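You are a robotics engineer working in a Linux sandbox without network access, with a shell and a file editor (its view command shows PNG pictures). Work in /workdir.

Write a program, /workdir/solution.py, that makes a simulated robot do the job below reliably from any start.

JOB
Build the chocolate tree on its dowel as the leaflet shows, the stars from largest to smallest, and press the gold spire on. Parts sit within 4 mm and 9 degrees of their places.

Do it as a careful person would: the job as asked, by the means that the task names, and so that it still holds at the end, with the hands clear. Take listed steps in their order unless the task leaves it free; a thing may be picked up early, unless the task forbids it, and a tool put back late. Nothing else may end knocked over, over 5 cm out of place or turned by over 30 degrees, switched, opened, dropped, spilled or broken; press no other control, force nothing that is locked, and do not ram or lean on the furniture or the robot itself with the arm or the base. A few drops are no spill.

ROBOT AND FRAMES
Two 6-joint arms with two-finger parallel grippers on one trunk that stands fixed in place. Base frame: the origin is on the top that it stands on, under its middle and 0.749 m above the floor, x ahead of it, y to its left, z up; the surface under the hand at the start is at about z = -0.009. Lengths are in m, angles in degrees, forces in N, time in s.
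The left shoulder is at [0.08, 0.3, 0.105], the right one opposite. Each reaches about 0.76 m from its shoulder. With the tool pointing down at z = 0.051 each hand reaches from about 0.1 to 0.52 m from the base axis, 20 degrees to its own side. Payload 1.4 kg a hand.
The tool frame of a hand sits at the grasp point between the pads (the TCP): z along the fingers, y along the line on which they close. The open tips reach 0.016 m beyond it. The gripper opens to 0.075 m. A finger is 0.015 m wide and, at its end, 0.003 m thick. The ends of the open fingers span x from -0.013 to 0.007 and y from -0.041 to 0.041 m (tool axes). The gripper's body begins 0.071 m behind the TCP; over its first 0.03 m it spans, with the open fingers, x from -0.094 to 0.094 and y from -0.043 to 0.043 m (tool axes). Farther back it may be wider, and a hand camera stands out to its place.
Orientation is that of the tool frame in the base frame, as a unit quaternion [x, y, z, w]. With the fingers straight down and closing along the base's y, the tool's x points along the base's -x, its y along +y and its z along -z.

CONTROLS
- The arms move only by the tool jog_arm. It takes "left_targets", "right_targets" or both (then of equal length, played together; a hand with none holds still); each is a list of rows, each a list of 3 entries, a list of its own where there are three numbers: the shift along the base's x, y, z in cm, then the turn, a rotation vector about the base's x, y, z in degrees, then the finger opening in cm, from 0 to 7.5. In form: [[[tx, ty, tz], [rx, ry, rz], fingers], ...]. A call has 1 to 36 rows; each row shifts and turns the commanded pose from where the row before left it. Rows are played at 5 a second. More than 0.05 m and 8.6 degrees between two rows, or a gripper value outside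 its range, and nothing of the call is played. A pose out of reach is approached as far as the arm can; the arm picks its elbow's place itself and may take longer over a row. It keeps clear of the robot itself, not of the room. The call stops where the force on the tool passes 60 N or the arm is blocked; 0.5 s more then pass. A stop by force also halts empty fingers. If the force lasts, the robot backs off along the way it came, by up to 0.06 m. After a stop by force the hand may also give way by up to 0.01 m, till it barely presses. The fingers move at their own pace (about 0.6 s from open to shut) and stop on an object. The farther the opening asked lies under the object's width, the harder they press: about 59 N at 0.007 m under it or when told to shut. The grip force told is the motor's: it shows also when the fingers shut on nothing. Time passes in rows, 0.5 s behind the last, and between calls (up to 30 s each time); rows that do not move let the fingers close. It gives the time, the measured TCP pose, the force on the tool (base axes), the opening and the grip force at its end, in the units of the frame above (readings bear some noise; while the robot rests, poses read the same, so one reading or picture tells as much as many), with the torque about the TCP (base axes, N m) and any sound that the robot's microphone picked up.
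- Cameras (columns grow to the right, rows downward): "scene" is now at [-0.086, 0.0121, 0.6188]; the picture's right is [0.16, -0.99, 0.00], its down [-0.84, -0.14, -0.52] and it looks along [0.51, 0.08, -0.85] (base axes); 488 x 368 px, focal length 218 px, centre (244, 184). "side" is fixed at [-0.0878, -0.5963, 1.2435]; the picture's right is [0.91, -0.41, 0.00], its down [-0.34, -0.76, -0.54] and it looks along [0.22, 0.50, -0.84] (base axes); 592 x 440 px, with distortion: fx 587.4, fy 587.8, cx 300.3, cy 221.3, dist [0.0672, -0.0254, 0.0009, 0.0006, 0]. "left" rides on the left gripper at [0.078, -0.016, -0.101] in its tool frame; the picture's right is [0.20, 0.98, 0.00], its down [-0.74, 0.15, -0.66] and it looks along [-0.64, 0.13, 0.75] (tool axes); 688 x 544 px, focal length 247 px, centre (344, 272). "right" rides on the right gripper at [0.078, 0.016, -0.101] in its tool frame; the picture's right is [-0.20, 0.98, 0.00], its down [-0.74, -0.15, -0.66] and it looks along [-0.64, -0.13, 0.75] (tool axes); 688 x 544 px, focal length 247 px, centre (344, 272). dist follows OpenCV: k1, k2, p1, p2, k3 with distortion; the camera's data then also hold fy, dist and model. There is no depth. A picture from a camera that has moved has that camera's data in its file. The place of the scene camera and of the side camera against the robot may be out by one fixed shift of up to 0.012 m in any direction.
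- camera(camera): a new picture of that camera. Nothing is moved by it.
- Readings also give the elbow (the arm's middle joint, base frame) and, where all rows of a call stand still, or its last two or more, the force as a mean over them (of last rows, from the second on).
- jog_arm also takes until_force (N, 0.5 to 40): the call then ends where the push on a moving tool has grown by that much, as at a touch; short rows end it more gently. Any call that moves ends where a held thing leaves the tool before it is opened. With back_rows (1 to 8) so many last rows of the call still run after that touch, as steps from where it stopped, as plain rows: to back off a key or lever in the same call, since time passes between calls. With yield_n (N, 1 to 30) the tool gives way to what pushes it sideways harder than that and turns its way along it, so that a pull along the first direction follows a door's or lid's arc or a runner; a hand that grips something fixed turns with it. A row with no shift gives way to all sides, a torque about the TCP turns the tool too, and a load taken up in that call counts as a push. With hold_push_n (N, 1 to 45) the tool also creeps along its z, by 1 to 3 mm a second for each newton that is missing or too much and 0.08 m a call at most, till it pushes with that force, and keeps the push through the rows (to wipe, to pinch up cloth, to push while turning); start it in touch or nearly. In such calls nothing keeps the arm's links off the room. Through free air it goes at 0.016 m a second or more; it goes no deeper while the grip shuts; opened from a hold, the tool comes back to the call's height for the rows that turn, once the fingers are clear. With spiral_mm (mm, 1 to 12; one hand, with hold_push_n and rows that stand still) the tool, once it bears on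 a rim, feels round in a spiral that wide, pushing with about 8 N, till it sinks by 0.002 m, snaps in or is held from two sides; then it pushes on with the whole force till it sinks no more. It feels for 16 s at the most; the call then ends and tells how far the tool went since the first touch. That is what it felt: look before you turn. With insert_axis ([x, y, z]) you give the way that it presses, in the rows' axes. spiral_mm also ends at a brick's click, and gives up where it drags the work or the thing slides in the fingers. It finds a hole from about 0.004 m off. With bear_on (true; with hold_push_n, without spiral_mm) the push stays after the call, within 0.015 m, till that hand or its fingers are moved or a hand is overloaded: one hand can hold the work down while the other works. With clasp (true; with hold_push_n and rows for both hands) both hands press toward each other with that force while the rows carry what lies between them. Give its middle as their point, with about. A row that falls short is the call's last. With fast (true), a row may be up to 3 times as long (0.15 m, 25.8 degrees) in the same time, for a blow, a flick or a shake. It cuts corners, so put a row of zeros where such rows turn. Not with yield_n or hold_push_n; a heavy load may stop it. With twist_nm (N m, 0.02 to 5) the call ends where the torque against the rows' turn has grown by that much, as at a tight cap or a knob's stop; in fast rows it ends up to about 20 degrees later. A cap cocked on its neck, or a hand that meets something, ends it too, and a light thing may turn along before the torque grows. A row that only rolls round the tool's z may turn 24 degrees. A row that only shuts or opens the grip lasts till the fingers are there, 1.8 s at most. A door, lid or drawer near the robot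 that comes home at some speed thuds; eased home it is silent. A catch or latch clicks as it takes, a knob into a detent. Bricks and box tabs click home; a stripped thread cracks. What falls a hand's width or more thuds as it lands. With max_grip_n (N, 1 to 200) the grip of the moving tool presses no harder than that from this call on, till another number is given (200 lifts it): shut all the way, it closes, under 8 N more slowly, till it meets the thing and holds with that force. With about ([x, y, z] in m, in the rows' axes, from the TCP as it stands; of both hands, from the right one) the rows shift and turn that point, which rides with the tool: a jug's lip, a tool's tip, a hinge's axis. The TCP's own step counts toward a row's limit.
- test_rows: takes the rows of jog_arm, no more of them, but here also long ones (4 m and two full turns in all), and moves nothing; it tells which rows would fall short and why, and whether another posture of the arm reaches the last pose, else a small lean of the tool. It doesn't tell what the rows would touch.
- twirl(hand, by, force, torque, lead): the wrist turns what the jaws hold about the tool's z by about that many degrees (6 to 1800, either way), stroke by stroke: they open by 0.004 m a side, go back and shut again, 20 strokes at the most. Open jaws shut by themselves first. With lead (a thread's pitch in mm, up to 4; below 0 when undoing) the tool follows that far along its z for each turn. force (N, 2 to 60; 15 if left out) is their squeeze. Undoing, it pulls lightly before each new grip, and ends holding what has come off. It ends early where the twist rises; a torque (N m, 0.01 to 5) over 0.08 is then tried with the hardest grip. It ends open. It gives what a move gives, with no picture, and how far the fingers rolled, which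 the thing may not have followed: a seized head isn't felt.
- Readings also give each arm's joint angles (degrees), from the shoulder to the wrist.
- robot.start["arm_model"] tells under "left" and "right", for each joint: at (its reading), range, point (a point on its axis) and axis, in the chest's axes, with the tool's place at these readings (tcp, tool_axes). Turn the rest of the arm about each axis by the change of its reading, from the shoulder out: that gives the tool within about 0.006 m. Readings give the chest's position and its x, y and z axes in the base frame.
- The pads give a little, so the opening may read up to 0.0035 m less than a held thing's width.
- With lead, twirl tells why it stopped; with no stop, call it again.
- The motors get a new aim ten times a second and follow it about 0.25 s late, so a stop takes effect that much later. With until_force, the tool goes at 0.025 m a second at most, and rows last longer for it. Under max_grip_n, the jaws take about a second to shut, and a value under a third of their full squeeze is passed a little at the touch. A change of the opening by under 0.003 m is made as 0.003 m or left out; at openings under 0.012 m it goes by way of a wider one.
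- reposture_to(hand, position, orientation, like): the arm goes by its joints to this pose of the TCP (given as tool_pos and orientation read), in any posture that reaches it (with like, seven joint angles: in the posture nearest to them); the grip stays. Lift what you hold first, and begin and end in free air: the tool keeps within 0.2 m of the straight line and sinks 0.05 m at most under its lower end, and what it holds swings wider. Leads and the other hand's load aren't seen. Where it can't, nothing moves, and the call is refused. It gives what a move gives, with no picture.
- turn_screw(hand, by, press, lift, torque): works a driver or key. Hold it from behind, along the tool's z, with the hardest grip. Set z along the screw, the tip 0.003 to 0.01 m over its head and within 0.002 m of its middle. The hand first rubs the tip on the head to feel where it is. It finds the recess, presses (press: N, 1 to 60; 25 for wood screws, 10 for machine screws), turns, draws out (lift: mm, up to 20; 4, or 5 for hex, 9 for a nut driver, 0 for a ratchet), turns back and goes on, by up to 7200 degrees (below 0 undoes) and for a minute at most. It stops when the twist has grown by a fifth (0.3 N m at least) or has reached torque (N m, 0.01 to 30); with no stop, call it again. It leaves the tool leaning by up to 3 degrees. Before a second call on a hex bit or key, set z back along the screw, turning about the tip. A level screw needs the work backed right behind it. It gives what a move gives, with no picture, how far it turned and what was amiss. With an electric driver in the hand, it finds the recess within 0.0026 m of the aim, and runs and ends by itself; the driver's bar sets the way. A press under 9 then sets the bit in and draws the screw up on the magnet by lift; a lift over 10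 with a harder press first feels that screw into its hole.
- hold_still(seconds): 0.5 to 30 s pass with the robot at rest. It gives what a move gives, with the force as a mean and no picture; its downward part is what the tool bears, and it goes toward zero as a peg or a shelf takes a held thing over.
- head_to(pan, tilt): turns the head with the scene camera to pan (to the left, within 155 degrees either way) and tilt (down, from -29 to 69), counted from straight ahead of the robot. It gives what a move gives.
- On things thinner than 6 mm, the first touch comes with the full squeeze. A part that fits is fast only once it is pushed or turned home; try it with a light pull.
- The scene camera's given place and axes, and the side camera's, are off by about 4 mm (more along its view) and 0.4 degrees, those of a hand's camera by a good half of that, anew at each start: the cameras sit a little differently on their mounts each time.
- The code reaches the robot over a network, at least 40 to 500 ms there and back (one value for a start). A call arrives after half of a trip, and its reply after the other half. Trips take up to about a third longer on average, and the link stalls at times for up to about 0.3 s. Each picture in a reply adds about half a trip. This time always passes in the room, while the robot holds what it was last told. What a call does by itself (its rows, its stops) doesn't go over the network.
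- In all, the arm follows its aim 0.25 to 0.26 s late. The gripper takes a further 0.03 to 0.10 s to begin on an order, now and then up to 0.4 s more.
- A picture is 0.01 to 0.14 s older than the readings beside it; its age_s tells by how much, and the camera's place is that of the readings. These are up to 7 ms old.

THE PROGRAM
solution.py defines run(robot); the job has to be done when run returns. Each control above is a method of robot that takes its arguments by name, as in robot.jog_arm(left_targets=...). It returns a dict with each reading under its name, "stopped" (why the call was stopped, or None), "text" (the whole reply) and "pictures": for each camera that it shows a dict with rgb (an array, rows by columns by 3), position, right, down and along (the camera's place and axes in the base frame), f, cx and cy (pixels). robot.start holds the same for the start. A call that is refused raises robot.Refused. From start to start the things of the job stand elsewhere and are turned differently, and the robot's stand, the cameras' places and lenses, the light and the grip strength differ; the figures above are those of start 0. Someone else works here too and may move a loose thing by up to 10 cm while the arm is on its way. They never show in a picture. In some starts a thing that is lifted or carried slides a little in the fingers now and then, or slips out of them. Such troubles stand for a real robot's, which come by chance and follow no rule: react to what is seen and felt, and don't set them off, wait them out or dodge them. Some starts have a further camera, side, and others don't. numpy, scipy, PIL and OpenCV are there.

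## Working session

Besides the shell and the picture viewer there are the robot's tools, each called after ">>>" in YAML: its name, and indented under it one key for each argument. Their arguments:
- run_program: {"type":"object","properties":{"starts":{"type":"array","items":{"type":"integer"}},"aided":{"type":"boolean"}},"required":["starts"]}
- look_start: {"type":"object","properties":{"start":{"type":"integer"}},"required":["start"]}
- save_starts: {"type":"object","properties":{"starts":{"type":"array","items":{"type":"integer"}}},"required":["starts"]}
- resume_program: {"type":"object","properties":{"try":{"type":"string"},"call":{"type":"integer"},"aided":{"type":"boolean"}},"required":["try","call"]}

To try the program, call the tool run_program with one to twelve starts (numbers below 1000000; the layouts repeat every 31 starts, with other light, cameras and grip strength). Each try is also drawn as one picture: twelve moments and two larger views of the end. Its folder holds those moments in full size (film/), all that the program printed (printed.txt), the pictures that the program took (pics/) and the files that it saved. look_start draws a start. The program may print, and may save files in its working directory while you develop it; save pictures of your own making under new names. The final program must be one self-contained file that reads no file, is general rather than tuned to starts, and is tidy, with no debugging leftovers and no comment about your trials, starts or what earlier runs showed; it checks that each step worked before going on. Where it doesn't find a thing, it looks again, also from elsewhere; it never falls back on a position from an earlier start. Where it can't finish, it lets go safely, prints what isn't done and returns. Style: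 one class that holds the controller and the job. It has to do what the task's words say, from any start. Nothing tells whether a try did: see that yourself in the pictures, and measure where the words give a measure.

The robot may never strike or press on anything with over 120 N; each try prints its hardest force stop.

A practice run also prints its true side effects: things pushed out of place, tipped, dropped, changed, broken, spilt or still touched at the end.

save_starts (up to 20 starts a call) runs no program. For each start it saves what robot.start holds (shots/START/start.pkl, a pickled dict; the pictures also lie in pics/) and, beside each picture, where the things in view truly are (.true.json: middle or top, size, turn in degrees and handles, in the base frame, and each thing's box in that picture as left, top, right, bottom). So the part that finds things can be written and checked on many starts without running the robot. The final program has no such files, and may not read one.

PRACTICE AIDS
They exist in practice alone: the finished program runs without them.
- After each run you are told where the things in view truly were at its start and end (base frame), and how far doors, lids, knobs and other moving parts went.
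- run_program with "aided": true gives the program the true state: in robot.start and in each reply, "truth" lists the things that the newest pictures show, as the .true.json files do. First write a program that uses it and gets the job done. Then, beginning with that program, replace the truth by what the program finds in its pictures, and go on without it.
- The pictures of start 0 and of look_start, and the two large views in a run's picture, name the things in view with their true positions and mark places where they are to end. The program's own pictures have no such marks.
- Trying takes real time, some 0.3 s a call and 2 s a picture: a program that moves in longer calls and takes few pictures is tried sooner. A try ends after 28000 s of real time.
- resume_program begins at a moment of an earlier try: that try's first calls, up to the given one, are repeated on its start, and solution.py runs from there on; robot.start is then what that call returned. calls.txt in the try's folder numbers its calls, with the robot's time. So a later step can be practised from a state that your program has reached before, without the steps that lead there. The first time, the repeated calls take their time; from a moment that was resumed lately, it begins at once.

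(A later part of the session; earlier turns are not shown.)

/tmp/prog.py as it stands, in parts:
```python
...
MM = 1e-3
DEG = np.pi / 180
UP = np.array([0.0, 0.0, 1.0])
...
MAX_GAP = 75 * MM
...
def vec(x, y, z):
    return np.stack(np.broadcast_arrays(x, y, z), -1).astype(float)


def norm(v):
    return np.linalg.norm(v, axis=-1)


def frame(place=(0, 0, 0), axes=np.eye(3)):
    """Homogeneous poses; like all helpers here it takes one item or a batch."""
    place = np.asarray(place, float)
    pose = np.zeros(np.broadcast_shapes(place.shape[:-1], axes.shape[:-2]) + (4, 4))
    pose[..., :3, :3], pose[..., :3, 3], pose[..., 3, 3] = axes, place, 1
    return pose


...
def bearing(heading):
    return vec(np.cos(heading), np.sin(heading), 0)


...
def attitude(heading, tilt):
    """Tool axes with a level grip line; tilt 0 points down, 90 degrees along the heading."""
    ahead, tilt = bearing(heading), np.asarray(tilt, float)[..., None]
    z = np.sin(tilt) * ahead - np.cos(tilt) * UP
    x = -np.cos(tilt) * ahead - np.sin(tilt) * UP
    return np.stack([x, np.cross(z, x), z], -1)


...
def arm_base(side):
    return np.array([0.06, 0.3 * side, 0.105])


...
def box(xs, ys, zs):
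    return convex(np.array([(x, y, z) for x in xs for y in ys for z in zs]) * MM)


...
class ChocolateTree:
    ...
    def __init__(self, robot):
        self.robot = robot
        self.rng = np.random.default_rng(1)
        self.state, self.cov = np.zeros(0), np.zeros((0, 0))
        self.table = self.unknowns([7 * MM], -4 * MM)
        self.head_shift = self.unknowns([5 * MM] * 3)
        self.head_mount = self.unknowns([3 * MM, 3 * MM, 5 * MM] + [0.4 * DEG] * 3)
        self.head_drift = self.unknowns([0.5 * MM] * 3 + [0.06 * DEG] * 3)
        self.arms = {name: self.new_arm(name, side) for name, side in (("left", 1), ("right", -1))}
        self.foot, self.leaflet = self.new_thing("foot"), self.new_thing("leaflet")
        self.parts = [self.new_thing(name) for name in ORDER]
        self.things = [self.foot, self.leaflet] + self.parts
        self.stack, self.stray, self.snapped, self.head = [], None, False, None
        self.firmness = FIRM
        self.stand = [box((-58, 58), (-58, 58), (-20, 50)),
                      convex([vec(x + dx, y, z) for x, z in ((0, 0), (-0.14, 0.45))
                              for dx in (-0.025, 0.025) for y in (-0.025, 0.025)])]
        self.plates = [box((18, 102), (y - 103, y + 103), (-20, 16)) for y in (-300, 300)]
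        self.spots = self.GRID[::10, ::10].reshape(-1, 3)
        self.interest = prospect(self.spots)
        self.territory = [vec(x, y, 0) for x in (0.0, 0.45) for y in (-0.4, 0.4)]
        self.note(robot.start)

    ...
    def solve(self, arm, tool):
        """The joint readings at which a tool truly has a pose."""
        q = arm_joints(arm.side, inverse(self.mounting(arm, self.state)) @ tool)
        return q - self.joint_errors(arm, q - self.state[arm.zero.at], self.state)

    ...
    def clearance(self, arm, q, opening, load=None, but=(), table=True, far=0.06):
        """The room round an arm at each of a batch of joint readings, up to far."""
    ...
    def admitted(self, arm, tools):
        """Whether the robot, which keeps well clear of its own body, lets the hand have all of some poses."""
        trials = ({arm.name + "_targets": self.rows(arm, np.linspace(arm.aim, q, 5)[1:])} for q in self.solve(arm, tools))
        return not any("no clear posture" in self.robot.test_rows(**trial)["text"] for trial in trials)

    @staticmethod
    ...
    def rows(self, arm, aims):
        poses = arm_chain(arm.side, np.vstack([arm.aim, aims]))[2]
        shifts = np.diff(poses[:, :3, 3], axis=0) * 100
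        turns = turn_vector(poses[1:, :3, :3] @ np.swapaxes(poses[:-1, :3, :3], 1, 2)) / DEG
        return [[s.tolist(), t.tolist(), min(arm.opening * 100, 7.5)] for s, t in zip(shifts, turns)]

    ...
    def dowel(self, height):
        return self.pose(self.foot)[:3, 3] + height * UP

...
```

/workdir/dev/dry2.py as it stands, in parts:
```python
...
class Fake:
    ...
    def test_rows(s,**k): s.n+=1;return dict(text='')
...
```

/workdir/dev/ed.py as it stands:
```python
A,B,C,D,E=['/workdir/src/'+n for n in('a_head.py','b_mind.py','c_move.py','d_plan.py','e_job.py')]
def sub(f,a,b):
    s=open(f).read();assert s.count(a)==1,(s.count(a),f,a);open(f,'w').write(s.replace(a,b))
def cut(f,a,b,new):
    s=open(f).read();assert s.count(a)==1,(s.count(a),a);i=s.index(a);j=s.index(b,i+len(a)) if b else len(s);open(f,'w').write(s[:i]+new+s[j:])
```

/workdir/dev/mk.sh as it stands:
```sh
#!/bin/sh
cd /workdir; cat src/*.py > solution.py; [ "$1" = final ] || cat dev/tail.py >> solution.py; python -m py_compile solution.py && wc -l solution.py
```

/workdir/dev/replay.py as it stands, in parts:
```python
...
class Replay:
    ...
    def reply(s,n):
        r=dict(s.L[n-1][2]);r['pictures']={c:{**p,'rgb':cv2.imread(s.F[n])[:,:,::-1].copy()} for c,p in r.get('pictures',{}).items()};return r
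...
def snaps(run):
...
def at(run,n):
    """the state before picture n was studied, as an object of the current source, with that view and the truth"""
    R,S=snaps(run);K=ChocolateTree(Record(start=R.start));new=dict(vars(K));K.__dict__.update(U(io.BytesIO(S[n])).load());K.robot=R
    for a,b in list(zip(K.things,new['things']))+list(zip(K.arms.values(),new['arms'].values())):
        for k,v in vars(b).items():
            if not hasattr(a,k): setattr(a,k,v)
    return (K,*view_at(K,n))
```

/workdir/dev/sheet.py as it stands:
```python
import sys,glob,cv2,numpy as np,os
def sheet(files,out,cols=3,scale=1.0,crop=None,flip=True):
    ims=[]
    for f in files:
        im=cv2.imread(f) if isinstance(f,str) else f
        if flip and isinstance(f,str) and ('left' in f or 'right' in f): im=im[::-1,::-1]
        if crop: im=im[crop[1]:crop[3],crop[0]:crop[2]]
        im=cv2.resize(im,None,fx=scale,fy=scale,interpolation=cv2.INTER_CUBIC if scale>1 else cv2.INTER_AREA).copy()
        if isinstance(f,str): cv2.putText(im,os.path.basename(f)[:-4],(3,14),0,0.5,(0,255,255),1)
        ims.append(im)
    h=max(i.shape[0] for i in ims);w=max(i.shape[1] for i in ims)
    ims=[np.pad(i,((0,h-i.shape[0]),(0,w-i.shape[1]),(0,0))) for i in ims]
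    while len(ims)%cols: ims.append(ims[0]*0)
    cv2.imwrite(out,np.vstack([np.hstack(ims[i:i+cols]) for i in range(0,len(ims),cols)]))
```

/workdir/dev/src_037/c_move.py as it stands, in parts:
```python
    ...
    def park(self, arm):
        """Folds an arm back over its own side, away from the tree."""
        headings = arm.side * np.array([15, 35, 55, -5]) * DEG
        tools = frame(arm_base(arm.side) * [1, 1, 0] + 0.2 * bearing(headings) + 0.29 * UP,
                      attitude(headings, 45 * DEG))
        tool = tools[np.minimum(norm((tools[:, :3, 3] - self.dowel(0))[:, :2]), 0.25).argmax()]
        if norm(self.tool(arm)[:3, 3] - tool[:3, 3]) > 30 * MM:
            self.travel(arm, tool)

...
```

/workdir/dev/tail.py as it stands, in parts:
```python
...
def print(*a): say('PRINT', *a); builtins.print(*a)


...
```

```bash
cd /workdir; cat src/e_job.py; cat dev/brief.py
```

```text
    # ------------------------------------------------------------ the steps of the job

    def confirm(self, arm, thing):
        """Looks at a thing from where the arm is; raises if it isn't there."""
        if id(thing) not in self.look(arm).fits:
            if thing.holder is self.table:
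                thing.misses += 1
                self.inspect(arm, thing, 2)
            raise RuntimeError(f"the {thing.name} isn't where it was")

    def confirm_tree(self, planned, *viewers):
        """Looks at the tree and gives the views; raises if it isn't seen on the place that was planned with."""
        views = [self.look(arm) for arm in viewers if arm]
        if not any(id(thing) in view.fits for view in views for thing in [self.foot] + self.stack):
            self.foot.misses += 1
        if self.foot.misses or norm(self.dowel(0) - planned) > 15 * MM:
            raise RuntimeError("the tree isn't where it was")
        return views

    def grasp(self, arm, part):
        """Shuts the fingers on a part; tells whether they found it as wide as it is."""
        self.fingers(arm, 0, max_grip_n=GENTLE)
        for _ in range(4):
            gap = arm.gap
            self.fingers(arm, 0)
            if gap - arm.gap < 0.5 * MM:
                break
        return -8 * MM < arm.gap - grip_width(part.name) < (9 if part.name == "spire" else 3) * MM

    def tighten(self, arm, star):
        """A star juts out and needs a firm grip, which is built up for as long as the chocolate doesn't give."""

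        def width():
            return arm.gap + PAD_GIVE * self.reply[arm.name + "_gripper_force"]

        whole, force = width(), GENTLE + 2
        while force < self.firmness * (1 + star.droops / 4):
            self.fingers(arm, 0, max_grip_n=1.07 * force)
            if whole - width() > 0.55 * MM:
                self.fingers(arm, 0, max_grip_n=force)
                star.shape = squashed(star.shape, self.held_pose(star)[1, :3], 1 - width() / whole)
                self.firmness = min(self.firmness, 0.95 * force)
                break
            force *= 1.07
        arm.held_gap = arm.gap

    def take_over(self, arm, part, held):
        """Notes a part as held; the fingers have centred it, and may have turned it if it lay askew."""
        skew = abs(held[1, 2])
        held[1, 3] = 0
        arm.load, arm.held_gap = part, arm.gap
        self.assign(part, arm, held, [MM, 0.5 * MM, MM, DEG + skew / 3, 1.5 * DEG, DEG + skew / 2])

    def take(self, part, way):
        """Brings the fingers down round a part and shuts them."""
        arm, name = way.arm, part.name

        def goal(lift):
            return grip_pose(name, self.pose(part), self.floor(part) + lift, way.heading, way.tilt)

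        arm.opening = way.opening
        self.travel(arm, goal(way.hover))
        planned = goal(0)
        self.confirm(arm, part)
        room = self.clearance(arm, self.solve(arm, goal(0))[None], arm.opening, None, [part], False)[0]
        if norm(goal(0)[:3, 3] - planned[:3, 3]) > 15 * MM or room < 0:
            raise RuntimeError(f"things have moved round the {name}")
        above = (25 * MM if name == "spire" else part.shape.height) + 3 * MM
        self.glide(arm, goal(above))
        self.settle(arm, goal(above), MM)
        self.confirm(arm, part)
        self.settle(arm, goal(above))
        self.glide(arm, goal(MM), 8 * MM)
        self.settle(arm, goal(0), 0.8 * MM, tries=3)
        held = inverse(self.tool(arm)) @ self.pose(part)
        if self.tool(arm)[2, 3] > goal(5 * MM)[2, 3] or not self.grasp(arm, part):
            self.fingers(arm, way.opening)
            self.glide(arm, goal(way.hover))
            self.loosen(part, self.leeway(part) / 2)
            raise self.snag(arm, arm.q, f"got no grip on the {name}")
        self.take_over(arm, part, held)

    def pick(self, part, way):
        """Takes a part up; a star that droops is set straight back, to be held more firmly."""
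        arm = way.arm
        self.take(part, way)
        if part.name in STARS:
            self.tighten(arm, part)
        tool = self.rise(arm, way.hover)
        seen = id(part) in self.look(arm).fits
        if part.name in STARS and part.droops < 3 and not (seen and self.well_held(part)):
            part.droops += 1
            self.lay(arm, tool, part.rest)
            raise RuntimeError(f"the {part.name} drooped in the fingers")

    def well_held(self, part):
        """Whether a part in the fingers is still seen, and much as it was taken."""
        slide = self.state[part.error.at]
        return part.misses < 2 and norm(slide[:3]) < 15 * MM and norm(slide[3:]) < 14 * DEG

    def put_down(self, arm, spots=()):
        """Lays the held part on the table, on one of some spots or else on the best that is free."""
        part, known, options = arm.load, {}, []

        def held():
            # The table turns a part that has swung in the fingers back to how it was taken.
            return self.held_pose(part) if self.well_held(part) else part.rest

        for spot in list(spots) + list(self.free_spots(part)[:60]):
            options.append((*self.relay(arm, part, held(), spot, known), spot))
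            cost, heading, spot = min(options, key=lambda option: option[0])
            if cost < (20 if len(options) > 8 or len(options) == len(spots) else 0):
                break
        if cost == np.inf:
            raise RuntimeError(f"no spot is free for the {part.name}")

        def goal(lift):
            return resting_pose(part.name, held(), spot + (self.level() + lift) * UP, heading)

        self.travel(arm, goal(HOVER + 1.3 * part.shape.radius * (not self.well_held(part))))
        self.loosen(part, CREEP)
        self.look(arm)
        if self.clearance(arm, self.solve(arm, goal(0))[None], open_width(part.name), part, (), False)[0] < 2 * MM:
            raise RuntimeError(f"the spot for the {part.name} isn't free")
        self.lay(arm, goal(0.3 * MM), held())

    def lay(self, arm, tool, held):
        """Lowers the tool to a pose that has its load on the table, and leaves that there."""
        self.glide(arm, moved(tool, 5 * MM * UP))
        self.settle(arm, tool, MM, tries=3)
        part, pose, arm.load = arm.load, self.tool(arm) @ held, None
        self.assign(part, self.table, lying(part.name, middle(part.name, pose) * [1, 1, 0], yaw_of(part.name, pose)),
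                    looseness(2 * MM, 3 * DEG * (part.name not in ("ring", "trunk"))))
        self.fingers(arm, open_width(part.name))
        self.glide(arm, moved(self.tool(arm), 0.6 * HOVER * UP))
        self.confirm(arm, part)

    def offset(self, part):
        """Where a held part's hole is, from the dowel's tip."""
        return self.pose(part)[:3, 3] - self.dowel(DOWEL_TOP)

    def thread(self, arm):
        """Sets the held part on the dowel, lowers it and lets it go."""
        part = arm.load
        _, first, last = self.threading(arm, part, self.held_pose(part))
        entry = 4 * MM if part.name == "spire" else 7 * MM

        def goal(height):
            held = self.held_pose(part)
            tool = upright_pose(held, self.dowel(height), last, self.due_yaw(part.name))
            twist = np.interp(height, [self.lowest(part, held), DOWEL_TOP - entry], [0, first - last])
            return tool @ held @ frame(axes=turn(twist * UP)) @ inverse(held)

        def go(height, tolerance=0.5 * MM, tries=5):
            self.glide(arm, goal(height), 10 * MM, self.held_pose(part)[:3, 3])
            self.settle(arm, goal(height), tolerance, self.held_pose(part)[:3, 3], tries)

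        planned, self.snapped = self.dowel(0), False
        self.travel(arm, goal(DOWEL_TOP + APPROACH))
        self.loosen(part, self.leeway(part))
        self.confirm_tree(planned, arm)
        if not self.well_held(part):
            raise RuntimeError(f"the {part.name} has slid in the fingers")
        mate = self.watch(arm)
        for _ in range(4):
            for _ in range(3):
                go(DOWEL_TOP + 4 * MM)
                self.loosen(part, CREEP)
                self.confirm_tree(planned, mate, arm)
                if norm(self.offset(part)[:2]) < 1.2 * MM:
                    break
            self.settle(arm, goal(DOWEL_TOP + 4 * MM), 0.5 * MM, self.held_pose(part)[:3, 3])
            self.glide(arm, goal(DOWEL_TOP - entry), 4 * MM)
            if self.entered(part, arm, mate):
                break
            self.loosen(part, self.leeway(part) / 2)
        else:
            go(DOWEL_TOP + APPROACH, 3 * MM)
            part.misses += 2
            raise RuntimeError(f"the {part.name} didn't go onto the dowel")
        lowest = max(self.seat() + 1.5 * MM, self.lowest(part, self.held_pose(part)))
        now = DOWEL_TOP + self.offset(part)[2]
        for height in np.linspace(now, lowest, int(max(now - lowest, 0) / (30 * MM)) + 2)[1:]:
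            go(height, 1.2 * MM, 2)
            if DOWEL_TOP + self.offset(part)[2] > height + 5 * MM:
                break
        self.leave_on_dowel(arm)

    def entered(self, part, *viewers):
        """Whether a held part is seen to have the dowel's tip in its hole; the spire's hole is a tight one."""
        self.loosen(part, 2 * CREEP)
        self.loosen(self.foot, looseness(0.7 * MM, 0, 0, 0))
        seen = [id(part) in self.look(arm).fits for arm in viewers if arm]
        *aside, height = self.offset(part)
        return any(seen) and norm(aside) < 3 * MM and height < (-0.7 if part.name == "spire" else -3.5) * MM

    def seat_on_dowel(self, part, yaw, doubt):
        """Notes a part as lying on the others on the dowel."""
        loose = part.name == "spire"
        axes = turn((yaw - heading_of(self.pose(self.foot)[:3, 0])) * UP)
        self.assign(part, self.foot, frame((self.seat() + 2 * MM * loose) * UP, axes),
                    looseness(0.3 * MM, doubt, (0.3 + loose) * MM, (0.3 + loose) * DEG))
        self.stack.append(part)

    def leave_on_dowel(self, arm):
        part, arm.load = arm.load, None
        self.seat_on_dowel(part, heading_of(self.pose(part)[:3, 0]), 3 * DEG)
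        self.fingers(arm, open_width(part.name))
        self.loosen(self.foot, looseness(1.5 * MM, DEG, 0, 0))
        self.withdraw(arm)
        if id(part) not in self.look(arm).fits:
            self.forget(self.stack.pop())

    def seek(self, part):
        """Looks for a part that was last seen at the dowel: on the tree, and else on the table."""
        for arm in sorted(self.arms.values(), key=lambda a: norm(self.tool(a)[:3, 3] - self.dowel(self.seat()))):
            if arm.opening == 0:
                self.fingers(arm, open_width(part.name))
                self.withdraw(arm)
            self.seat_on_dowel(part, self.due_yaw(part.name) or 0, 10 * DEG)
            if self.inspect(arm, part):
                self.stray = None
                return
            self.forget(self.stack.pop())
            self.park(arm)
        if not self.search(lambda: part.holder, 5):
            raise RuntimeError(f"the {part.name} is seen neither on the tree nor on the table")

    def askew(self, part):
        due = self.due_yaw(part.name)
        return due is not None and abs(wrap(yaw_of(part.name, self.pose(part)) - due, 60 * DEG)) > 5 * DEG

    def true_up(self, star):
        """Takes the topmost star by two tips again and turns it to its yaw."""
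        self.park_both()
        ways = self.grips(star, self.pose(star), 0.6 * HOVER)
        if not ways:
            raise RuntimeError(f"the {star.name} can't be reached on the tree")
        way = min(ways, key=lambda w: w.cost + ((w.tilt - 40 * DEG) / (20 * DEG)) ** 2 + self.rng.uniform(0, 0.3))
        self.take(star, way)
        held = self.held_pose(self.stack.pop())
        tool = upright_pose(held, self.dowel(self.seat() + 1.5 * MM), way.heading, self.due_yaw(star.name))
        try:
            self.glide(way.arm, tool, 4 * MM, held[:3, 3])
            self.settle(way.arm, tool, 1.2 * MM, held[:3, 3], 2)
        finally:
            if way.arm.load:
                self.leave_on_dowel(way.arm)

    def withdraw(self, arm):
        """Takes open fingers away from the tree."""
        self.glide(arm, moved(self.tool(arm), 3 * MM * UP))
        tool = self.tool(arm)
        back = np.cross(UP, tool[:3, 1])
        ways = [way * back + rise * UP for way, rise in ((0.06, 0.05), (0.06, 0.02), (0.04, 0.02), (0.02, 0.05))]
        for shift in ways:
            q = self.solve(arm, moved(tool, shift))
            if joint_room(q) > 2 * DEG and self.clearance(arm, q[None], arm.opening, None, [self.foot])[0] > 3 * MM:
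                return self.glide(arm, moved(tool, shift))

    def press(self):
        """Lays the flat of a finger on the spire's tip and bears down, ever harder, until it snaps on."""
        spire = self.stack[-1]
        self.park_both()

        def tip():
            return apply(self.pose(spire), spire.shape.height * UP[None])[0]

        def goal(lift):
            return pressing_pose(tip() + lift * UP, heading)

        planned, (arm, heading) = self.dowel(0), self.pressing(tip())
        self.fingers(arm, 0, max_grip_n=40)
        self.travel(arm, goal(APPROACH))
        self.confirm_tree(planned, arm)
        self.glide(arm, goal(6 * MM), 8 * MM)
        self.settle(arm, goal(6 * MM), MM, FLAT)
        self.look(arm)
        self.settle(arm, goal(6 * MM), MM, FLAT)
        self.glide(arm, goal(0), 3 * MM)
        rest, lead = arm.aim, press_lead(arm.side, arm.q)
        try:
            for force in np.arange(4, PRESS + 1, 4):
                self.drive(arm, [rest + force * lead] * 2)
                if self.snapped or self.reply[arm.name + "_contact_force"][2] > 52:
                    break
        finally:
            self.drive(arm, arm.aim + np.outer(eased(10), rest - 5 * lead - arm.aim))
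            self.glide(arm, goal(APPROACH))
        self.loosen(spire, looseness(0, 0, 2 * MM, DEG))
        self.loosen(self.foot, looseness(1.5 * MM, DEG, 0, 0))
        self.look(arm)

    def next_part(self, name):
        """The part of a kind that lies nearest to the tree, if one is known."""
        parts = [part for part in self.loose() if part.name == name]
        return min(parts, key=lambda t: norm(self.pose(t)[:3, 3] - self.dowel(0)), default=None)

    def add(self, name):
        """One try at getting a part nearer to its place on the tree."""
        arm = next((arm for arm in self.arms.values() if arm.load), None)
        spots = []
        if arm is None:
            part = self.search(lambda: self.next_part(name))
            if part is None:
                # It may have been taken for another part, so all are made out afresh.
                for other in self.loose():
                    self.forget(other)
                raise RuntimeError(f"the {name} can't be found")
            self.park_both()
            way = self.plan(part)
            arm, spots = way.arm, way.spots
            self.pick(part, way)
        part = arm.load
        if spots or not self.well_held(part) or self.threading(arm, part, self.held_pose(part))[0] == np.inf:
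            self.put_down(arm, spots)
        else:
            self.thread(arm)

    def get_bearings(self):
        """Finds the foot, calibrates both arms on it, and finds the parts."""
        self.overview(self.leaflet)
        self.overview(self.foot)
        self.territory.append(self.dowel(0))
        self.park_both()
        for arm in self.arms.values():
            for _ in range(10):
                if len(arm.views) < 6:
                    self.survey(self.survey_options(arm))
            self.park(arm)
        self.search(lambda: len(self.known()) == len(self.things), 8)

    def attempt(self, step, *arguments):
        """Does a step; tells whether it went without trouble."""
        try:
            step(*arguments)
            return True
        except (RuntimeError, self.robot.Refused) as trouble:
            print(f"Trouble: {trouble}.")
            return False

    def advance(self, tries):
        """One more try at the next step of the job."""
        if self.foot.misses:
            self.park_both()
            self.overview(self.foot)
        if self.stray and self.stray.holder is None:
            return self.seek(self.stray)
        self.stray = None
        if self.stack and tries < 4 and self.askew(self.stack[-1]) and not any(a.load for a in self.arms.values()):
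            self.true_up(self.stack[-1])
        elif len(self.stack) < len(ORDER):
            self.add(ORDER[len(self.stack)])
        else:
            self.press()

    def done(self):
        return len(self.stack) == len(ORDER) and self.snapped

    def finish(self):
        """Lays down what is still held, clears the hands and tells what is left to do."""
        for arm in self.arms.values():
            for _ in range(3):
                if arm.load is not None:
                    self.attempt(self.put_down, arm)
            if len(arm.views):
                self.attempt(self.park, arm)
        if len(self.stack) < len(ORDER):
            print("Not done: these parts aren't on the tree:", ", ".join(ORDER[len(self.stack):]))
        elif not self.snapped:
            print("Not done: the spire is on the dowel, but hasn't snapped home.")

    def run(self):
        if any(self.attempt(self.get_bearings) for _ in range(3)):
            tries = height = 0
            while not self.done() and tries < 12:
                self.attempt(self.advance, tries)
                tries = 0 if len(self.stack) > height else tries + 1
                height = max(height, len(self.stack))
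        self.finish()


def run(robot):
    ChocolateTree(robot).run()
import sys,glob,re
for d in sorted(sum([glob.glob('/workdir/runs/%s*'%a) for a in sys.argv[1:]],[])):
    print('==',d[14:]);L=open(d+'/dev.txt').read().split('\n');cur=None;n=0;out=[]
    for l in L:
        if l.startswith('PLAN'):
            w=l.split();out.append(' '.join(w[1:2]+w[3:]).replace('star ','s').replace('cost ','c').replace('left','L').replace('right','R').split('[')[0].strip())
        elif ' thread ' in l: out[-1]+='.' if not re.search(r'known \d+ \| [a-z]+( \d)? MISS',l) else l.split()[2]
        elif l.startswith(('PRINT','   !')) or 'FORGET' in l: out.append('\n  <'+l.strip()[:110]+'>')
        elif 'leave_on' in l and re.search(r'\| (star \d|ring|trunk|spire) MISS',l): out[-1]+='?'
    print(' | '.join(out))
```

```bash
cd /workdir; cat dev/tall.py; cat dev/logs.py; cat dev/replay.py; ls runs | tail -30; python dev/brief.py 037 | cut -c1-900
```

```text
import sys
sys.path.insert(0,'/workdir/dev')
from common import *
from replay import snaps,U
import io
for d in sorted(sum([glob.glob('/workdir/runs/%s*'%a) for a in sys.argv[1:]],[])):
    run=os.path.basename(d)
    if not os.path.exists(d+'/snap.pkl'): continue
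    R,S=snaps(run);K=ChocolateTree(Record(start=R.start));new=dict(vars(K));K.__dict__.update(U(io.BytesIO(S[max(S)])).load())
    out=[];ymax=[0,0];xmin=1
    for i,(n,k,r) in enumerate(R.L):
        if n!='jog_arm' or 'refused' in r: continue
        h='left' if 'left_targets' in k else 'right';a=K.arms[h]
        q=arm_joints(a.side,frame(r[h+'_tool_pos'],Rotation.from_quat(r[h+'_orientation']).as_matrix()))
        c,rr=K.balls(a,q[None],r[h+'_finger_gap']);c=c[0][16:];rr=rr[16:]
        for sy in (1,-1):
            e=np.maximum(abs(c[:,0]-.06)-.042,abs(c[:,1]-.3*sy)-.103)-rr
            m=e<-.004
            if m.any():
                low=(c[m,2]-rr[m]).min()
                if low<.075: out.append((round(low*1e3),i+1,'own' if sy==a.side else 'oth',round(norm(r[h+'_contact_force'])),(c[m][(c[m,2]-rr[m]).argmin()]*1e3).round().astype(int).tolist()))
    if out: print(run,sorted(out)[:2])
import glob,pickle,cv2,os
def load(run):
    d=sorted(glob.glob('/workdir/runs/%s*'%run))[0];start,L=pickle.load(open(d+'/log.pkl','rb'))
    files=sorted((f for f in glob.glob(d+'/pics/*.png') if not os.path.basename(f).startswith('000_')),key=lambda f:int(os.path.basename(f).split('_')[0]))
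    shots=[(i+1,c) for i,l in enumerate(L) for c in l[2].get('pictures',{})]
    files=files[len(files)-len(shots):]
    return start,L,{n:f for (n,c),f in zip(shots,files)}
"""Replays a run with its own source up to a call; gives the live object."""
import sys;sys.path.insert(0,'/workdir/dev')
from common import *
from logs import load
class Stop(BaseException): pass
class Replay:
    class Refused(Exception): pass
    def __init__(s,run,upto): s.start,s.L,s.F=load(run);s.i=0;s.upto=upto
    def reply(s,n):
        r=dict(s.L[n-1][2]);r['pictures']={c:{**p,'rgb':cv2.imread(s.F[n])[:,:,::-1].copy()} for c,p in r.get('pictures',{}).items()};return r
    def __getattr__(s,name):
        def call(**k):
            if s.i+1>=s.upto or s.i>=len(s.L): raise Stop
            s.i+=1;assert s.L[s.i-1][0]==name,(s.i,name,s.L[s.i-1][0])
            if 'refused' in s.L[s.i-1][2]: raise s.Refused(s.L[s.i-1][2]['refused'])
            return s.reply(s.i)
        return call
def replay(run,upto,hook=None):
    """state just before call number upto, as an object of the CURRENT source"""
    d=sorted(glob.glob('/workdir/runs/%s*'%run))[0];f=f'/tmp/rp_{os.path.basename(d)}_{upto}.pkl';R=Replay(run,upto)
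    if not os.path.exists(f) or hook:
        m=types.ModuleType('old');exec(compile(open(d+'/solution.py').read(),d+'/solution.py','exec'),m.__dict__);m.print=lambda *a:0
        J=m.Dev(m.Spy(R))
        if hook: hook(J,m)
        try: J.run()
        except Stop: pass
        pickle.dump({k:v for k,v in vars(J).items() if k!='robot' and not callable(v)},open(f,'wb'))
    K=ChocolateTree(Record(start=R.start));K.__dict__.update(pickle.load(open(f,'rb')));K.robot=R
    for t in K.things: t.shape=SHAPES[t.name]
    return K
def view_at(K,n):
    r=K.robot.reply(n);c=list(r['pictures'])[0];return K.view_of(r['pictures'][c],K.arms.get(c)),r.get('truth')
import io,functools
class U(pickle.Unpickler):
    def persistent_load(s,n): return SHAPES[n]
@functools.lru_cache(2)
def snaps(run):
    d=sorted(glob.glob('/workdir/runs/%s*'%run))[0];R=Replay(run,10**9)
    if not os.path.exists(d+'/snap.pkl'):
        m=types.ModuleType('old');exec(compile(open(d+'/solution.py').read(),d+'/solution.py','exec'),m.__dict__);m.print=lambda *a:0
        J=m.Dev(m.Spy(R));S={};vo=J.view_of
        class P(pickle.Pickler):
            def persistent_id(s,o): return next((n for n,v in m.SHAPES.items() if v is o),None) if type(o) is Record else None
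        def view_of(p,a):
            b=io.BytesIO();P(b).dump({k:v for k,v in vars(J).items() if k not in('robot','reply') and not callable(v)});S[R.i]=b.getvalue();return vo(p,a)
        J.view_of=view_of
        try: J.run()
        except (Stop,Exception): pass
        pickle.dump(S,open(d+'/snap.pkl','wb'))
    return R,pickle.load(open(d+'/snap.pkl','rb'))
def at(run,n):
    """the state before picture n was studied, as an object of the current source, with that view and the truth"""
    R,S=snaps(run);K=ChocolateTree(Record(start=R.start));new=dict(vars(K));K.__dict__.update(U(io.BytesIO(S[n])).load());K.robot=R
    for a,b in list(zip(K.things,new['things']))+list(zip(K.arms.values(),new['arms'].values())):
        for k,v in vars(b).items():
            if not hasattr(a,k): setattr(a,k,v)
    return (K,*view_at(K,n))
033_start9
034_start29
035_start29
036_start122
036_start29
036_start60
036_start91
037_start128
037_start133
037_start134
037_start145
037_start147
037_start152
037_start153
037_start184
037_start41
037_start47
037_start49
037_start50
038_start134
039_start134
040_start134
041_start50
042_start50
043_start50
044_start50
045_start134
046_start50
047_start50
048_start134
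== 037_start128
55 trunk R h30 a50 c2.5... | 105 s1 R h296 a35 c0.1..... | 175 ring L h300 a50 c0.7... | 219 s2 R h81 a35 c0.1 | 
  <FORGET 225 star 2> | 
  <PRINT Trouble: the star 2 isn't where it was.> | 231 s2 L h322 a35 c0.0..... | 309 ring L h285 a40 c0.1..... | 371 s3 R h57 a45 c0.4..... | 455 ring R h30 a35 c0.0..... | 513 s4 R h360 a35 c0.1..... | 586 ring R h345 a35 c0.1... | 637 s5 L h342 a35 c0.0.....r.r..... | 745 ring R h225 a30 c1.0..... | 803 s6 L h249 a35 c0.1..... | 872 spire R h5 a-5 c0.2..... | 
  <! 941 None ['heard: snap']>
== 037_start133
56 trunk L h30 a50 c2.5... | 106 s1 R h354 a35 c0.1 | 
  <FORGET 115 star 1> | 
  <PRINT Trouble: the star 1 isn't where it was.> | 121 s1 L h294 a35 c0.0..... | 190 ring L h330 a50 c0.7... | 285 s2 L h325 a-5 c3.4 relay | 331 s2 R h81 a35 c0.1..... | 401 ring R h30 a40 c0.2... | 461 s3 L h381 a35 c0.0..... | 528 ring L h330 a35 c0.0... | 579 s4 R h382 a35 c0.1..... | 651 ring L h285 a35 c0.0....... | 709 s5 L h383 a35 c0.0..... | 775 ring L h300 a35 c0.0..... | 830 s6 L h244 a35 c0.3. | 
  <PRINT Trouble: the star 6 has slid in the fingers.> | 885 s6 R h381 a35 c0.0... | 989 spire R h-0 a35 c3.1 relay | 1024 spire R h40 a0 c0.1..... | 
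  <! 1095 None ['heard: snap']>
== 037_start134
54 trunk R h60 a50 c2.5... | 117 s1 R h286 a40 c0.2 | 
  <FORGET 123 star 1> | 
  <PRINT Trouble: the star 1 isn't where it was.> | 128 s1 R h287 a40 c0.2..... | 204 ring R h0 a50 c0.7....... | 266 s2 R h117 a35 c0.4..... | 340 ring R h30 a40 c0.2... | 386 s3 R h64 a40 c0.1..... | 458 ring R h330 a35 c0.0..... | 516 s4 R h313 a35 c0.1..... | 582 ring R h75 a35 c0.0..... | 639 s5 R h359 a35 c0.2..... | 705 ring R h45 a45 c0.2... | 871 s6 R h301 a-30 c4.7 relay | 920 s6 R h21 a35 c0.1... | 1019 spire R h-74 a35 c4.5 relay | 1053 spire L h33 a0 c0.3..l.l.l | 
  <! 1107 None ['heard: thud']>? | 
  <FORGET 1110 spire> | 
  <FORGET 1119 spire> | 
  <FORGET 1130 spire> | 1143 spire R h-65 a10 c2.0 | 
  <PRINT Trouble: the spire isn't where it was.> | 1157 spire R h-67 a10 c2.1 | 
  <PRINT Trouble: the spire isn't where it was.> | 1174 spire R h-67 a10 c2.1 | 
  <PRINT Trouble: the spire isn't where it was.> | 1188 spire R h-67 a10 c2.1 | 
  <PRINT Trouble: the spire isn't where it was.> | 1202 spire R h-67 a10 c2.1 | 
  <FORGET 1208 spire> | 
  <PRINT Trouble: the spire isn't where it was.> | 1281 spire R h311 a35 c3.2 relay | 
  <FORGET 1284 spire> | 
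  <PRINT Trouble: the spire isn't where it was.> | 1365 spire R h285 a35 c3.3 relay | 
  <FORGET 1371 spire> | 
  <PRINT Trouble: the spire isn't where it was.> | 1382 spire R h-64 a10 c2.0 | 
  <PRINT Trouble: the spire isn't where it was.> | 1398 spire R h-64 a10 c2.0 | 
  <FORGET 1404 spire> | 
  <PRINT Trouble: the spire isn't where it was.> | 
  <PRINT Not done: these parts aren't on the tree: spire>
== 037_start145
57 trunk L h285 a50 c3.1 | 
  <FORGET 60 star 6>... | 111 s1 R h307 a35 c0.1..... | 195 ring L h285 a50 c0.7..... | 260 s2 R h60 a35 c0.2..... | 339 ring L h0 a40 c0.2... | 398 s3 L h337 a30 c0.5..... | 469 ring L h345 a35 c0.0... | 526 s4 L h297 a35 c0.1..... | 594 ring L h285 a45 c0.2.....? | 
  <FORGET 651 ring> | 662 s5 L h24 a35 c0.0..... | 729 ring R h0 a35 c0.1.... | 817 s6 R h122 a35 c2.0.. | 918 spire R h21 a50 c3.1 relay | 955 spire R h41 a0 c0.1... | 
  <! 1010 None ['heard: snap']>
== 037_start147
64 trunk L h330 a50 c3.7 | 
  <PRINT Trouble: the left arm got no grip on the trunk.> | 92 trunk R h135 a45 c4.0... | 148 s1 L h299 a35 c0.0..... | 232 ring L h300 a50 c0.6... | 293 s2 L h50 a35 c0.4..... | 371 ring L h285 a40 c0.1... | 422 s3 L h369 a30 c0.3..... | 500 ring R h60 a35 c0.0... | 554 s4 R h66 a45 c0.3..... | 630 ring L h240 a40 c0.3..... | 684 s5 L h26 a35 c0.0..... | 760 ring L h15 a35 c0.0... | 810 s6 L h216 a35 c0.3..... | 923 spire L h4 a25 c3.1 relay | 954 spire R h81 a-5 c0.1..... | 
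  <! 1024 None ['heard: snap']>
== 037_start152
101 trunk R h75 a25 c5.7 relay | 138 trunk L h300 a50 c2.8... | 204 s1 L h291 a40 c1.1..... | 275 ring L h345 a50 c0.8..... | 338 s2 L h381 a35 c1.5... | 399 ring L h0 a35 c0.2... | 454 s3 L h46 a30 c0.9..... | 512 ring L h30 a35 c0.0... | 575 s4 L h335 a35 c0.3..... | 630 ring L h285 a35 c0.0... | 684 s5 L h316 a40 c0.2... | 737 ring L h330 a35 c0.0....... | 813 s6 L h181 a30 c0.9... | 900 spire L h-96 a35 c3.5 relay | 936 spire R h-39 a0 c0.3... | 
  <! 1003 None ['heard: snap']>
== 037_start153
53 trunk R h75 a50 c2.5... | 105 s1 R h345 a35 c0.0..... | 180 ring L h285 a50 c0.6..... | 237 s2 L h368 a35 c0.1 | 
  <! 264 stopped in row 7 (left hand): the held thing left the tool; the commanded pose is now the measured one [> | 
  <FORGET 264 star 2> | 
  <PRINT Trouble: the star 2 slipped out of the fingers.> | 273 s2 L h367 a35 c0.1... | 346 ring L h0 a40 c0.2... | 400 s3 L h86 a35 c0.4..... | 471 ring R h0 a35 c0.1.l. | 521 s4 L h337 a35 c0.1..... | 601 ring L h0 a35 c0.1... | 648 s5 R h93 a35 c0.0..... | 739 ring L h225 a40 c1.6 | 
  <PRINT Trouble: the left arm was stopped: a pose was out of reach.> | 786 ring L h225 a50 c2.8..... | 851 s6 L h292 a35 c0.0....... | 934 spire R h135 a-20 c1.2..... | 
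  <! 1015 None ['heard: snap']>
== 037_start184
57 trunk R h60 a50 c2.5... | 110 s1 R h345 a35 c0.0... | 177 ring L h285 a50 c0.6..... | 246 s2 L h368 a35 c0.1... | 322 ring L h0 a40 c0.2... | 373 s3 L h86 a35 c0.4..... | 453 ring R h0 a35 c0.1..... | 505 s4 L h337 a35 c0.1..... | 578 ring L h0 a35 c0.1....... | 647 s5 R h93 a35 c0.1....... | 780 ring L h225 a40 c2.7 | 
  <PRINT Trouble: the left arm was stopped: a pose was out of reach.> | 859 ring L h225 a50 c4.1... | 918 s6 L h292 a35 c0.0... | 991 spire R h135 a-15 c1.2... | 
  <! 1044 None ['heard: snap']>
== 037_start41

  <FORGET 38 ring> | 53 trunk R h60 a50 c2.5... | 114 s1 R h286 a40 c0.2 | 
  <FORGET 120 star 1> | 
  <PRINT Trouble: the star 1 isn't where it was.> | 125 s1 R h286 a40 c0.2.l. | 194 ring R h0 a50 c0.7.l.l. | 249 s2 L h237 a50 c0.7....... | 324 ring R h30 a40 c0.2.l. | 380 s3 R h64 a40 c0.1..... | 450 ring R h330 a35 c0.0... | 501 s4 R h313 a35 c0.1..... | 574 ring R h90 a35 c0.0..... | 633 s5 R h359 a35 c0.2..... | 709 ring R h30 a45 c0.2....... | 778 s6 R h241 a40 c2.8..... | 886 spire R h-74 a35 c4.6 relay | 924 spire L h41 a-5 c0.3... | 
  <! 991 None ['heard: snap']>
== 037_start47
54 trunk R h45 a50 c2.6..... | 120 s1 R h39 a35 c0.1....... | 202 ring R h30 a50 c0.7... | 252 s2 L h65 a35 c0.3..... | 318 ring R h60 a40 c0.3... | 382 s3 L h364 a35 c0.1... | 446 ring L h345 a35 c0.1... | 498 s4 R h39 a40 c0.1..... | 567 ring L h285 a35 c0.0..... | 636 s5 L h384 a35 c0.1....... | 694 ring R h15 a45 c0.3..... | 760 s6 L h279 a35 c0.1..... | 819 spire R h-60 a-5 c0.3... | 
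  <! 890 None ['heard: snap']>
== 037_start49

  <FORGET 32 spire> | 54 trunk R h75 a50 c2.5..... | 120 s1 R h364 a35 c0.0..... | 200 ring R h75 a50 c0.8... | 261 s2 L h370 a35 c0.1..... | 342 ring R h60 a45 c0.2..... | 410 s3 L h75 a35 c0.3..... | 486 ring L h270 a35 c0.0... | 545 s4 L h327 a35 c0.0..... | 615 ring R h0 a45 c0.3..... | 676 s5 L h383 a35 c0.1..... | 740 ring L h45 a35 c0.1..... | 798 s6 L h322 a35 c0.1..... | 907 spire R h40 a45 c3.1 relay | 938 spire R h41 a-5 c0.1... | 
  <! 994 None ['heard: snap']>
== 037_start50
55 trunk R h30 a50 c2.6...? | 
  <FORGET 110 trunk> | 121 s1 R h347 a35 c0.0..... | 199 ring L h330 a50 c0.7... | 255 s2 L h331 a35 c0.4... | 319 ring L h285 a40 c0.2..... | 373 s3 L h368 a40 c0.1..... | 450 ring L h285 a40 c0.1... | 502 s4 R h49 a35 c0.2..... | 582 ring L h0 a40 c0.1..... | 646 s5 R h124 a35 c0.2 | 
  <! 683 stopped in row 7 (right hand): the held thing left the tool; the commanded pose is now the measured one > | 
  <FORGET 683 star 5> | 
  <PRINT Trouble: the star 5 slipped out of the fingers.> | 692 s5 R h68 a35 c0.0..... | 759 ring R h330 a35 c0.1... | 810 s6 R h34 a35 c0.4..... | 884 spire R h152 a-20 c0.9..... | 
  <! 954 None ['heard: snap']>
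```

```bash
cd /workdir/dev; python - <<'E'
from ed import *
sub(E,"0.95 * force","0.9 * force")
sub(B,"for y in (-0.4, 0.4)]","for y in (-0.33, 0.33)]")
sub(B,"""        self.plates = [box((18, 102), (y - 103, y + 103), (-20, 16)) for y in (-300, 300)]
""","""        self.plates = [box((18, front), (y - 103, y + 103), (-20, top))
                       for y in (-300, 300) for front, top in ((102, 16), (62, 70))]
""")
sub(C,"""        trials = ({arm.name + "_targets": self.rows(arm, np.linspace(arm.aim, q, 5)[1:])} for q in self.solve(arm, tools))
        return not any("no clear posture" in self.robot.test_rows(**trial)["text"] for trial in trials)
""","""        trials = (self.rows(arm, np.linspace(arm.aim, q, 5)[1:]) for q in self.solve(arm, tools))
        replies = (self.robot.test_rows(**{arm.name + "_targets": rows}) for rows in trials)
        return not any("no clear posture" in reply["text"] for reply in replies)
""")
E
cd ..; sh dev/mk.sh; awk 'length>120{print FILENAME": "FNR}' src/*.py; cat dev/common.py
python - <<'E'
import sys;sys.path.insert(0,'/workdir/dev')
from replay import *
for run in ('037_start147','037_start152','037_start134','037_start41','036_start29','036_start60'):
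    R,S=snaps(run)
    n=[int(l.split()[1]) for l in open(glob.glob('/workdir/runs/'+run)[0]+'/dev.txt') if l.startswith('PLAN')][0]
    m=max(k for k in S if k<=n)
    K,v,t=at(run,m)
    old=K.territory
    K.territory=[vec(x,y,0) for x in (0,.45) for y in (-.33,.33)]+old[4:]
    print(run,np.array(K.territory)[:,1].min().round(3),np.array(K.territory)[:,1].max().round(3))
    for arm in K.arms.values():
        headings = arm.side * np.array([15, 35, 55, -5]) * DEG
        tools = frame(arm_base(arm.side) * [1, 1, 0] + 0.2 * bearing(headings) + 0.29 * UP, attitude(headings, 45 * DEG))
        k=np.minimum(norm((tools[:, :3, 3] - K.dowel(0))[:, :2]), 0.25).argmax()
        print('  ',arm.name,k,(K.clearance(arm,K.solve(arm,tools),.075)*1e3).round())
E
```

```text
2042 solution.py
import sys,pickle,json,glob,time,types,os
sys.path[:0]=['/workdir/dev']
import numpy as np,cv2
np.set_printoptions(precision=3,suppress=True,linewidth=200)
def source(): return ''.join(open(f).read() for f in sorted(glob.glob('/workdir/src/*.py')))
open('/tmp/prog.py','w').write(source());sys.path.insert(0,'/tmp')
import prog
from prog import *
from sheet import sheet
def tname(t):
    n=t['name']
    if 'star' in n: return 'star %d'%(1+int(np.argmin([abs(s[0]*2e-3-t['size'][0]) for s in STARS.values()])))
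    return n.split()[-1]
def alltruth(st):
    Tt={}
    for f in glob.glob(f'/workdir/shots/{st%31}/pics/*.true.json'):
        for t in json.load(open(f))['things']: Tt[(t['name'],tuple(t['centre']))]=t
    return list(Tt.values())
def true_rest(t):
    n=tname(t);c=np.array([*t['centre'][:2],0]);y=t['yaw']*DEG
    if n=='leaflet': return frame(c,turn(UP*y))@frame((0,-.0965,0))
    return lying(n,c,y+np.pi*(n=='spire'))
def overlay(J,view,things=None,z=1,box=None):
    im=((np.clip(view.image[:,:,2::-1]/255.,0,1))**.8*255).astype('u1');h,w=im.shape[:2];box=box or (0,0,w,h)
    im=cv2.resize(im[box[1]:box[3],box[0]:box[2]],None,fx=z,fy=z,interpolation=cv2.INTER_CUBIC)
    for t in things or J.known():
        o=trace(view,t.shape,inverse(J.eye(view,J.state))@J.pose(t),J.occlusion(view,J.state,t))
        for u in (o.uv-box[:2]+.5)*z-.5: cv2.circle(im,tuple(int(round(a)) for a in u),1 if z>1.5 else 0,(0,255,0) if id(t) in view.fits else (0,0,255),-1)
    return im[::-1,::-1].copy() if view.arm else im
def errors(J,tr):
    o=[]
    for th in J.known():
        if th.holder is not J.table or th is J.leaflet: continue
        M=J.pose(th);c=middle(th.name,M);C=[t for t in tr if tname(t)==th.name];t=min(C,key=lambda t:norm(c-t['centre']))
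        o.append((th.name,(c-t['centre'])*1e3))
    return o
def restored(start,run='007_start8'):
    J=ChocolateTree(Record(start=start));J.state,J.cov,L=pickle.load(open(f'/workdir/dev/{run}.state','rb'))
    for t,(k,r,s) in zip(J.things,L): t.holder=J.table if k else None;t.rest=r;t.sightings=s
    for a in J.arms.values(): J.fade(a.drift,0)
    return J
def zoom(J,v,th,size=420,pad=10,at=None,r=None):
    C=inverse(J.eye(v,J.state))@J.pose(th);uv=trace(v,th.shape,C).uv
    c=(uv.min(0)+uv.max(0))/2 if at is None else pixels(v,apply(C,np.array([at],float)))[0];r=r or (uv.max(0)-uv.min(0)).max()/2+pad
    z=size/2/r*(-1 if v.arm else 1);A=np.array([[z,0,size/2-z*c[0]],[0,z,size/2-z*c[1]]])
    im=cv2.warpAffine(((np.clip(v.image[:,:,2::-1]/255.,0,1))**.8*255).astype('u1'),A,(size,size),flags=cv2.INTER_CUBIC)
    o=trace(v,th.shape,C,J.occlusion(v,J.state,th),1.5)
    for p,w in zip(o.uv@A[:,:2].T+A[:,2],o.outward): cv2.circle(im,tuple(int(round(a)) for a in p),1,((0,255,0) if w else (255,200,0)) if id(th) in v.fits else (0,0,255),-1)
    return im
037_start147 -0.33 0.56
   left 0 [48. 60. 60. 14.]
   right 0 [ 31.  11. -27.  33.]
037_start152 -0.33 0.562
   left 2 [36. 55. 52. 32.]
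   right 0 [ 31.  11. -27.  28.]
037_start134 -0.634 0.33
   left 0 [ 44.  11. -27.  36.]
   right 2 [33. 49. 60. 32.]
037_start41 -0.617 0.33
   left 0 [ 30.  11. -27.  32.]
   right 2 [33. 49. 60. 25.]
036_start29 -0.434 0.421
   left 0 [40. 60. 25. 32.]
   right 0 [31. 45. 18. 27.]
036_start60 -0.428 0.422
   left 0 [39. 60. 27. 33.]
   right 0 [28. 41. 16. 25.]
```

```bash
cd /workdir/dev; python - <<'E'
from ed import *
sub(C,"""        tool = tools[np.minimum(norm((tools[:, :3, 3] - self.dowel(0))[:, :2]), 0.25).argmax()]
""","""        room = self.clearance(arm, self.solve(arm, tools), MAX_GAP, far=20 * MM)
        tool = tools[(np.minimum(norm((tools[:, :3, 3] - self.dowel(0))[:, :2]), 0.25) + 3 * room).argmax()]
""")
E
cd ..; sh dev/mk.sh; cp -r src dev/src_049
```

```text
2043 solution.py
```

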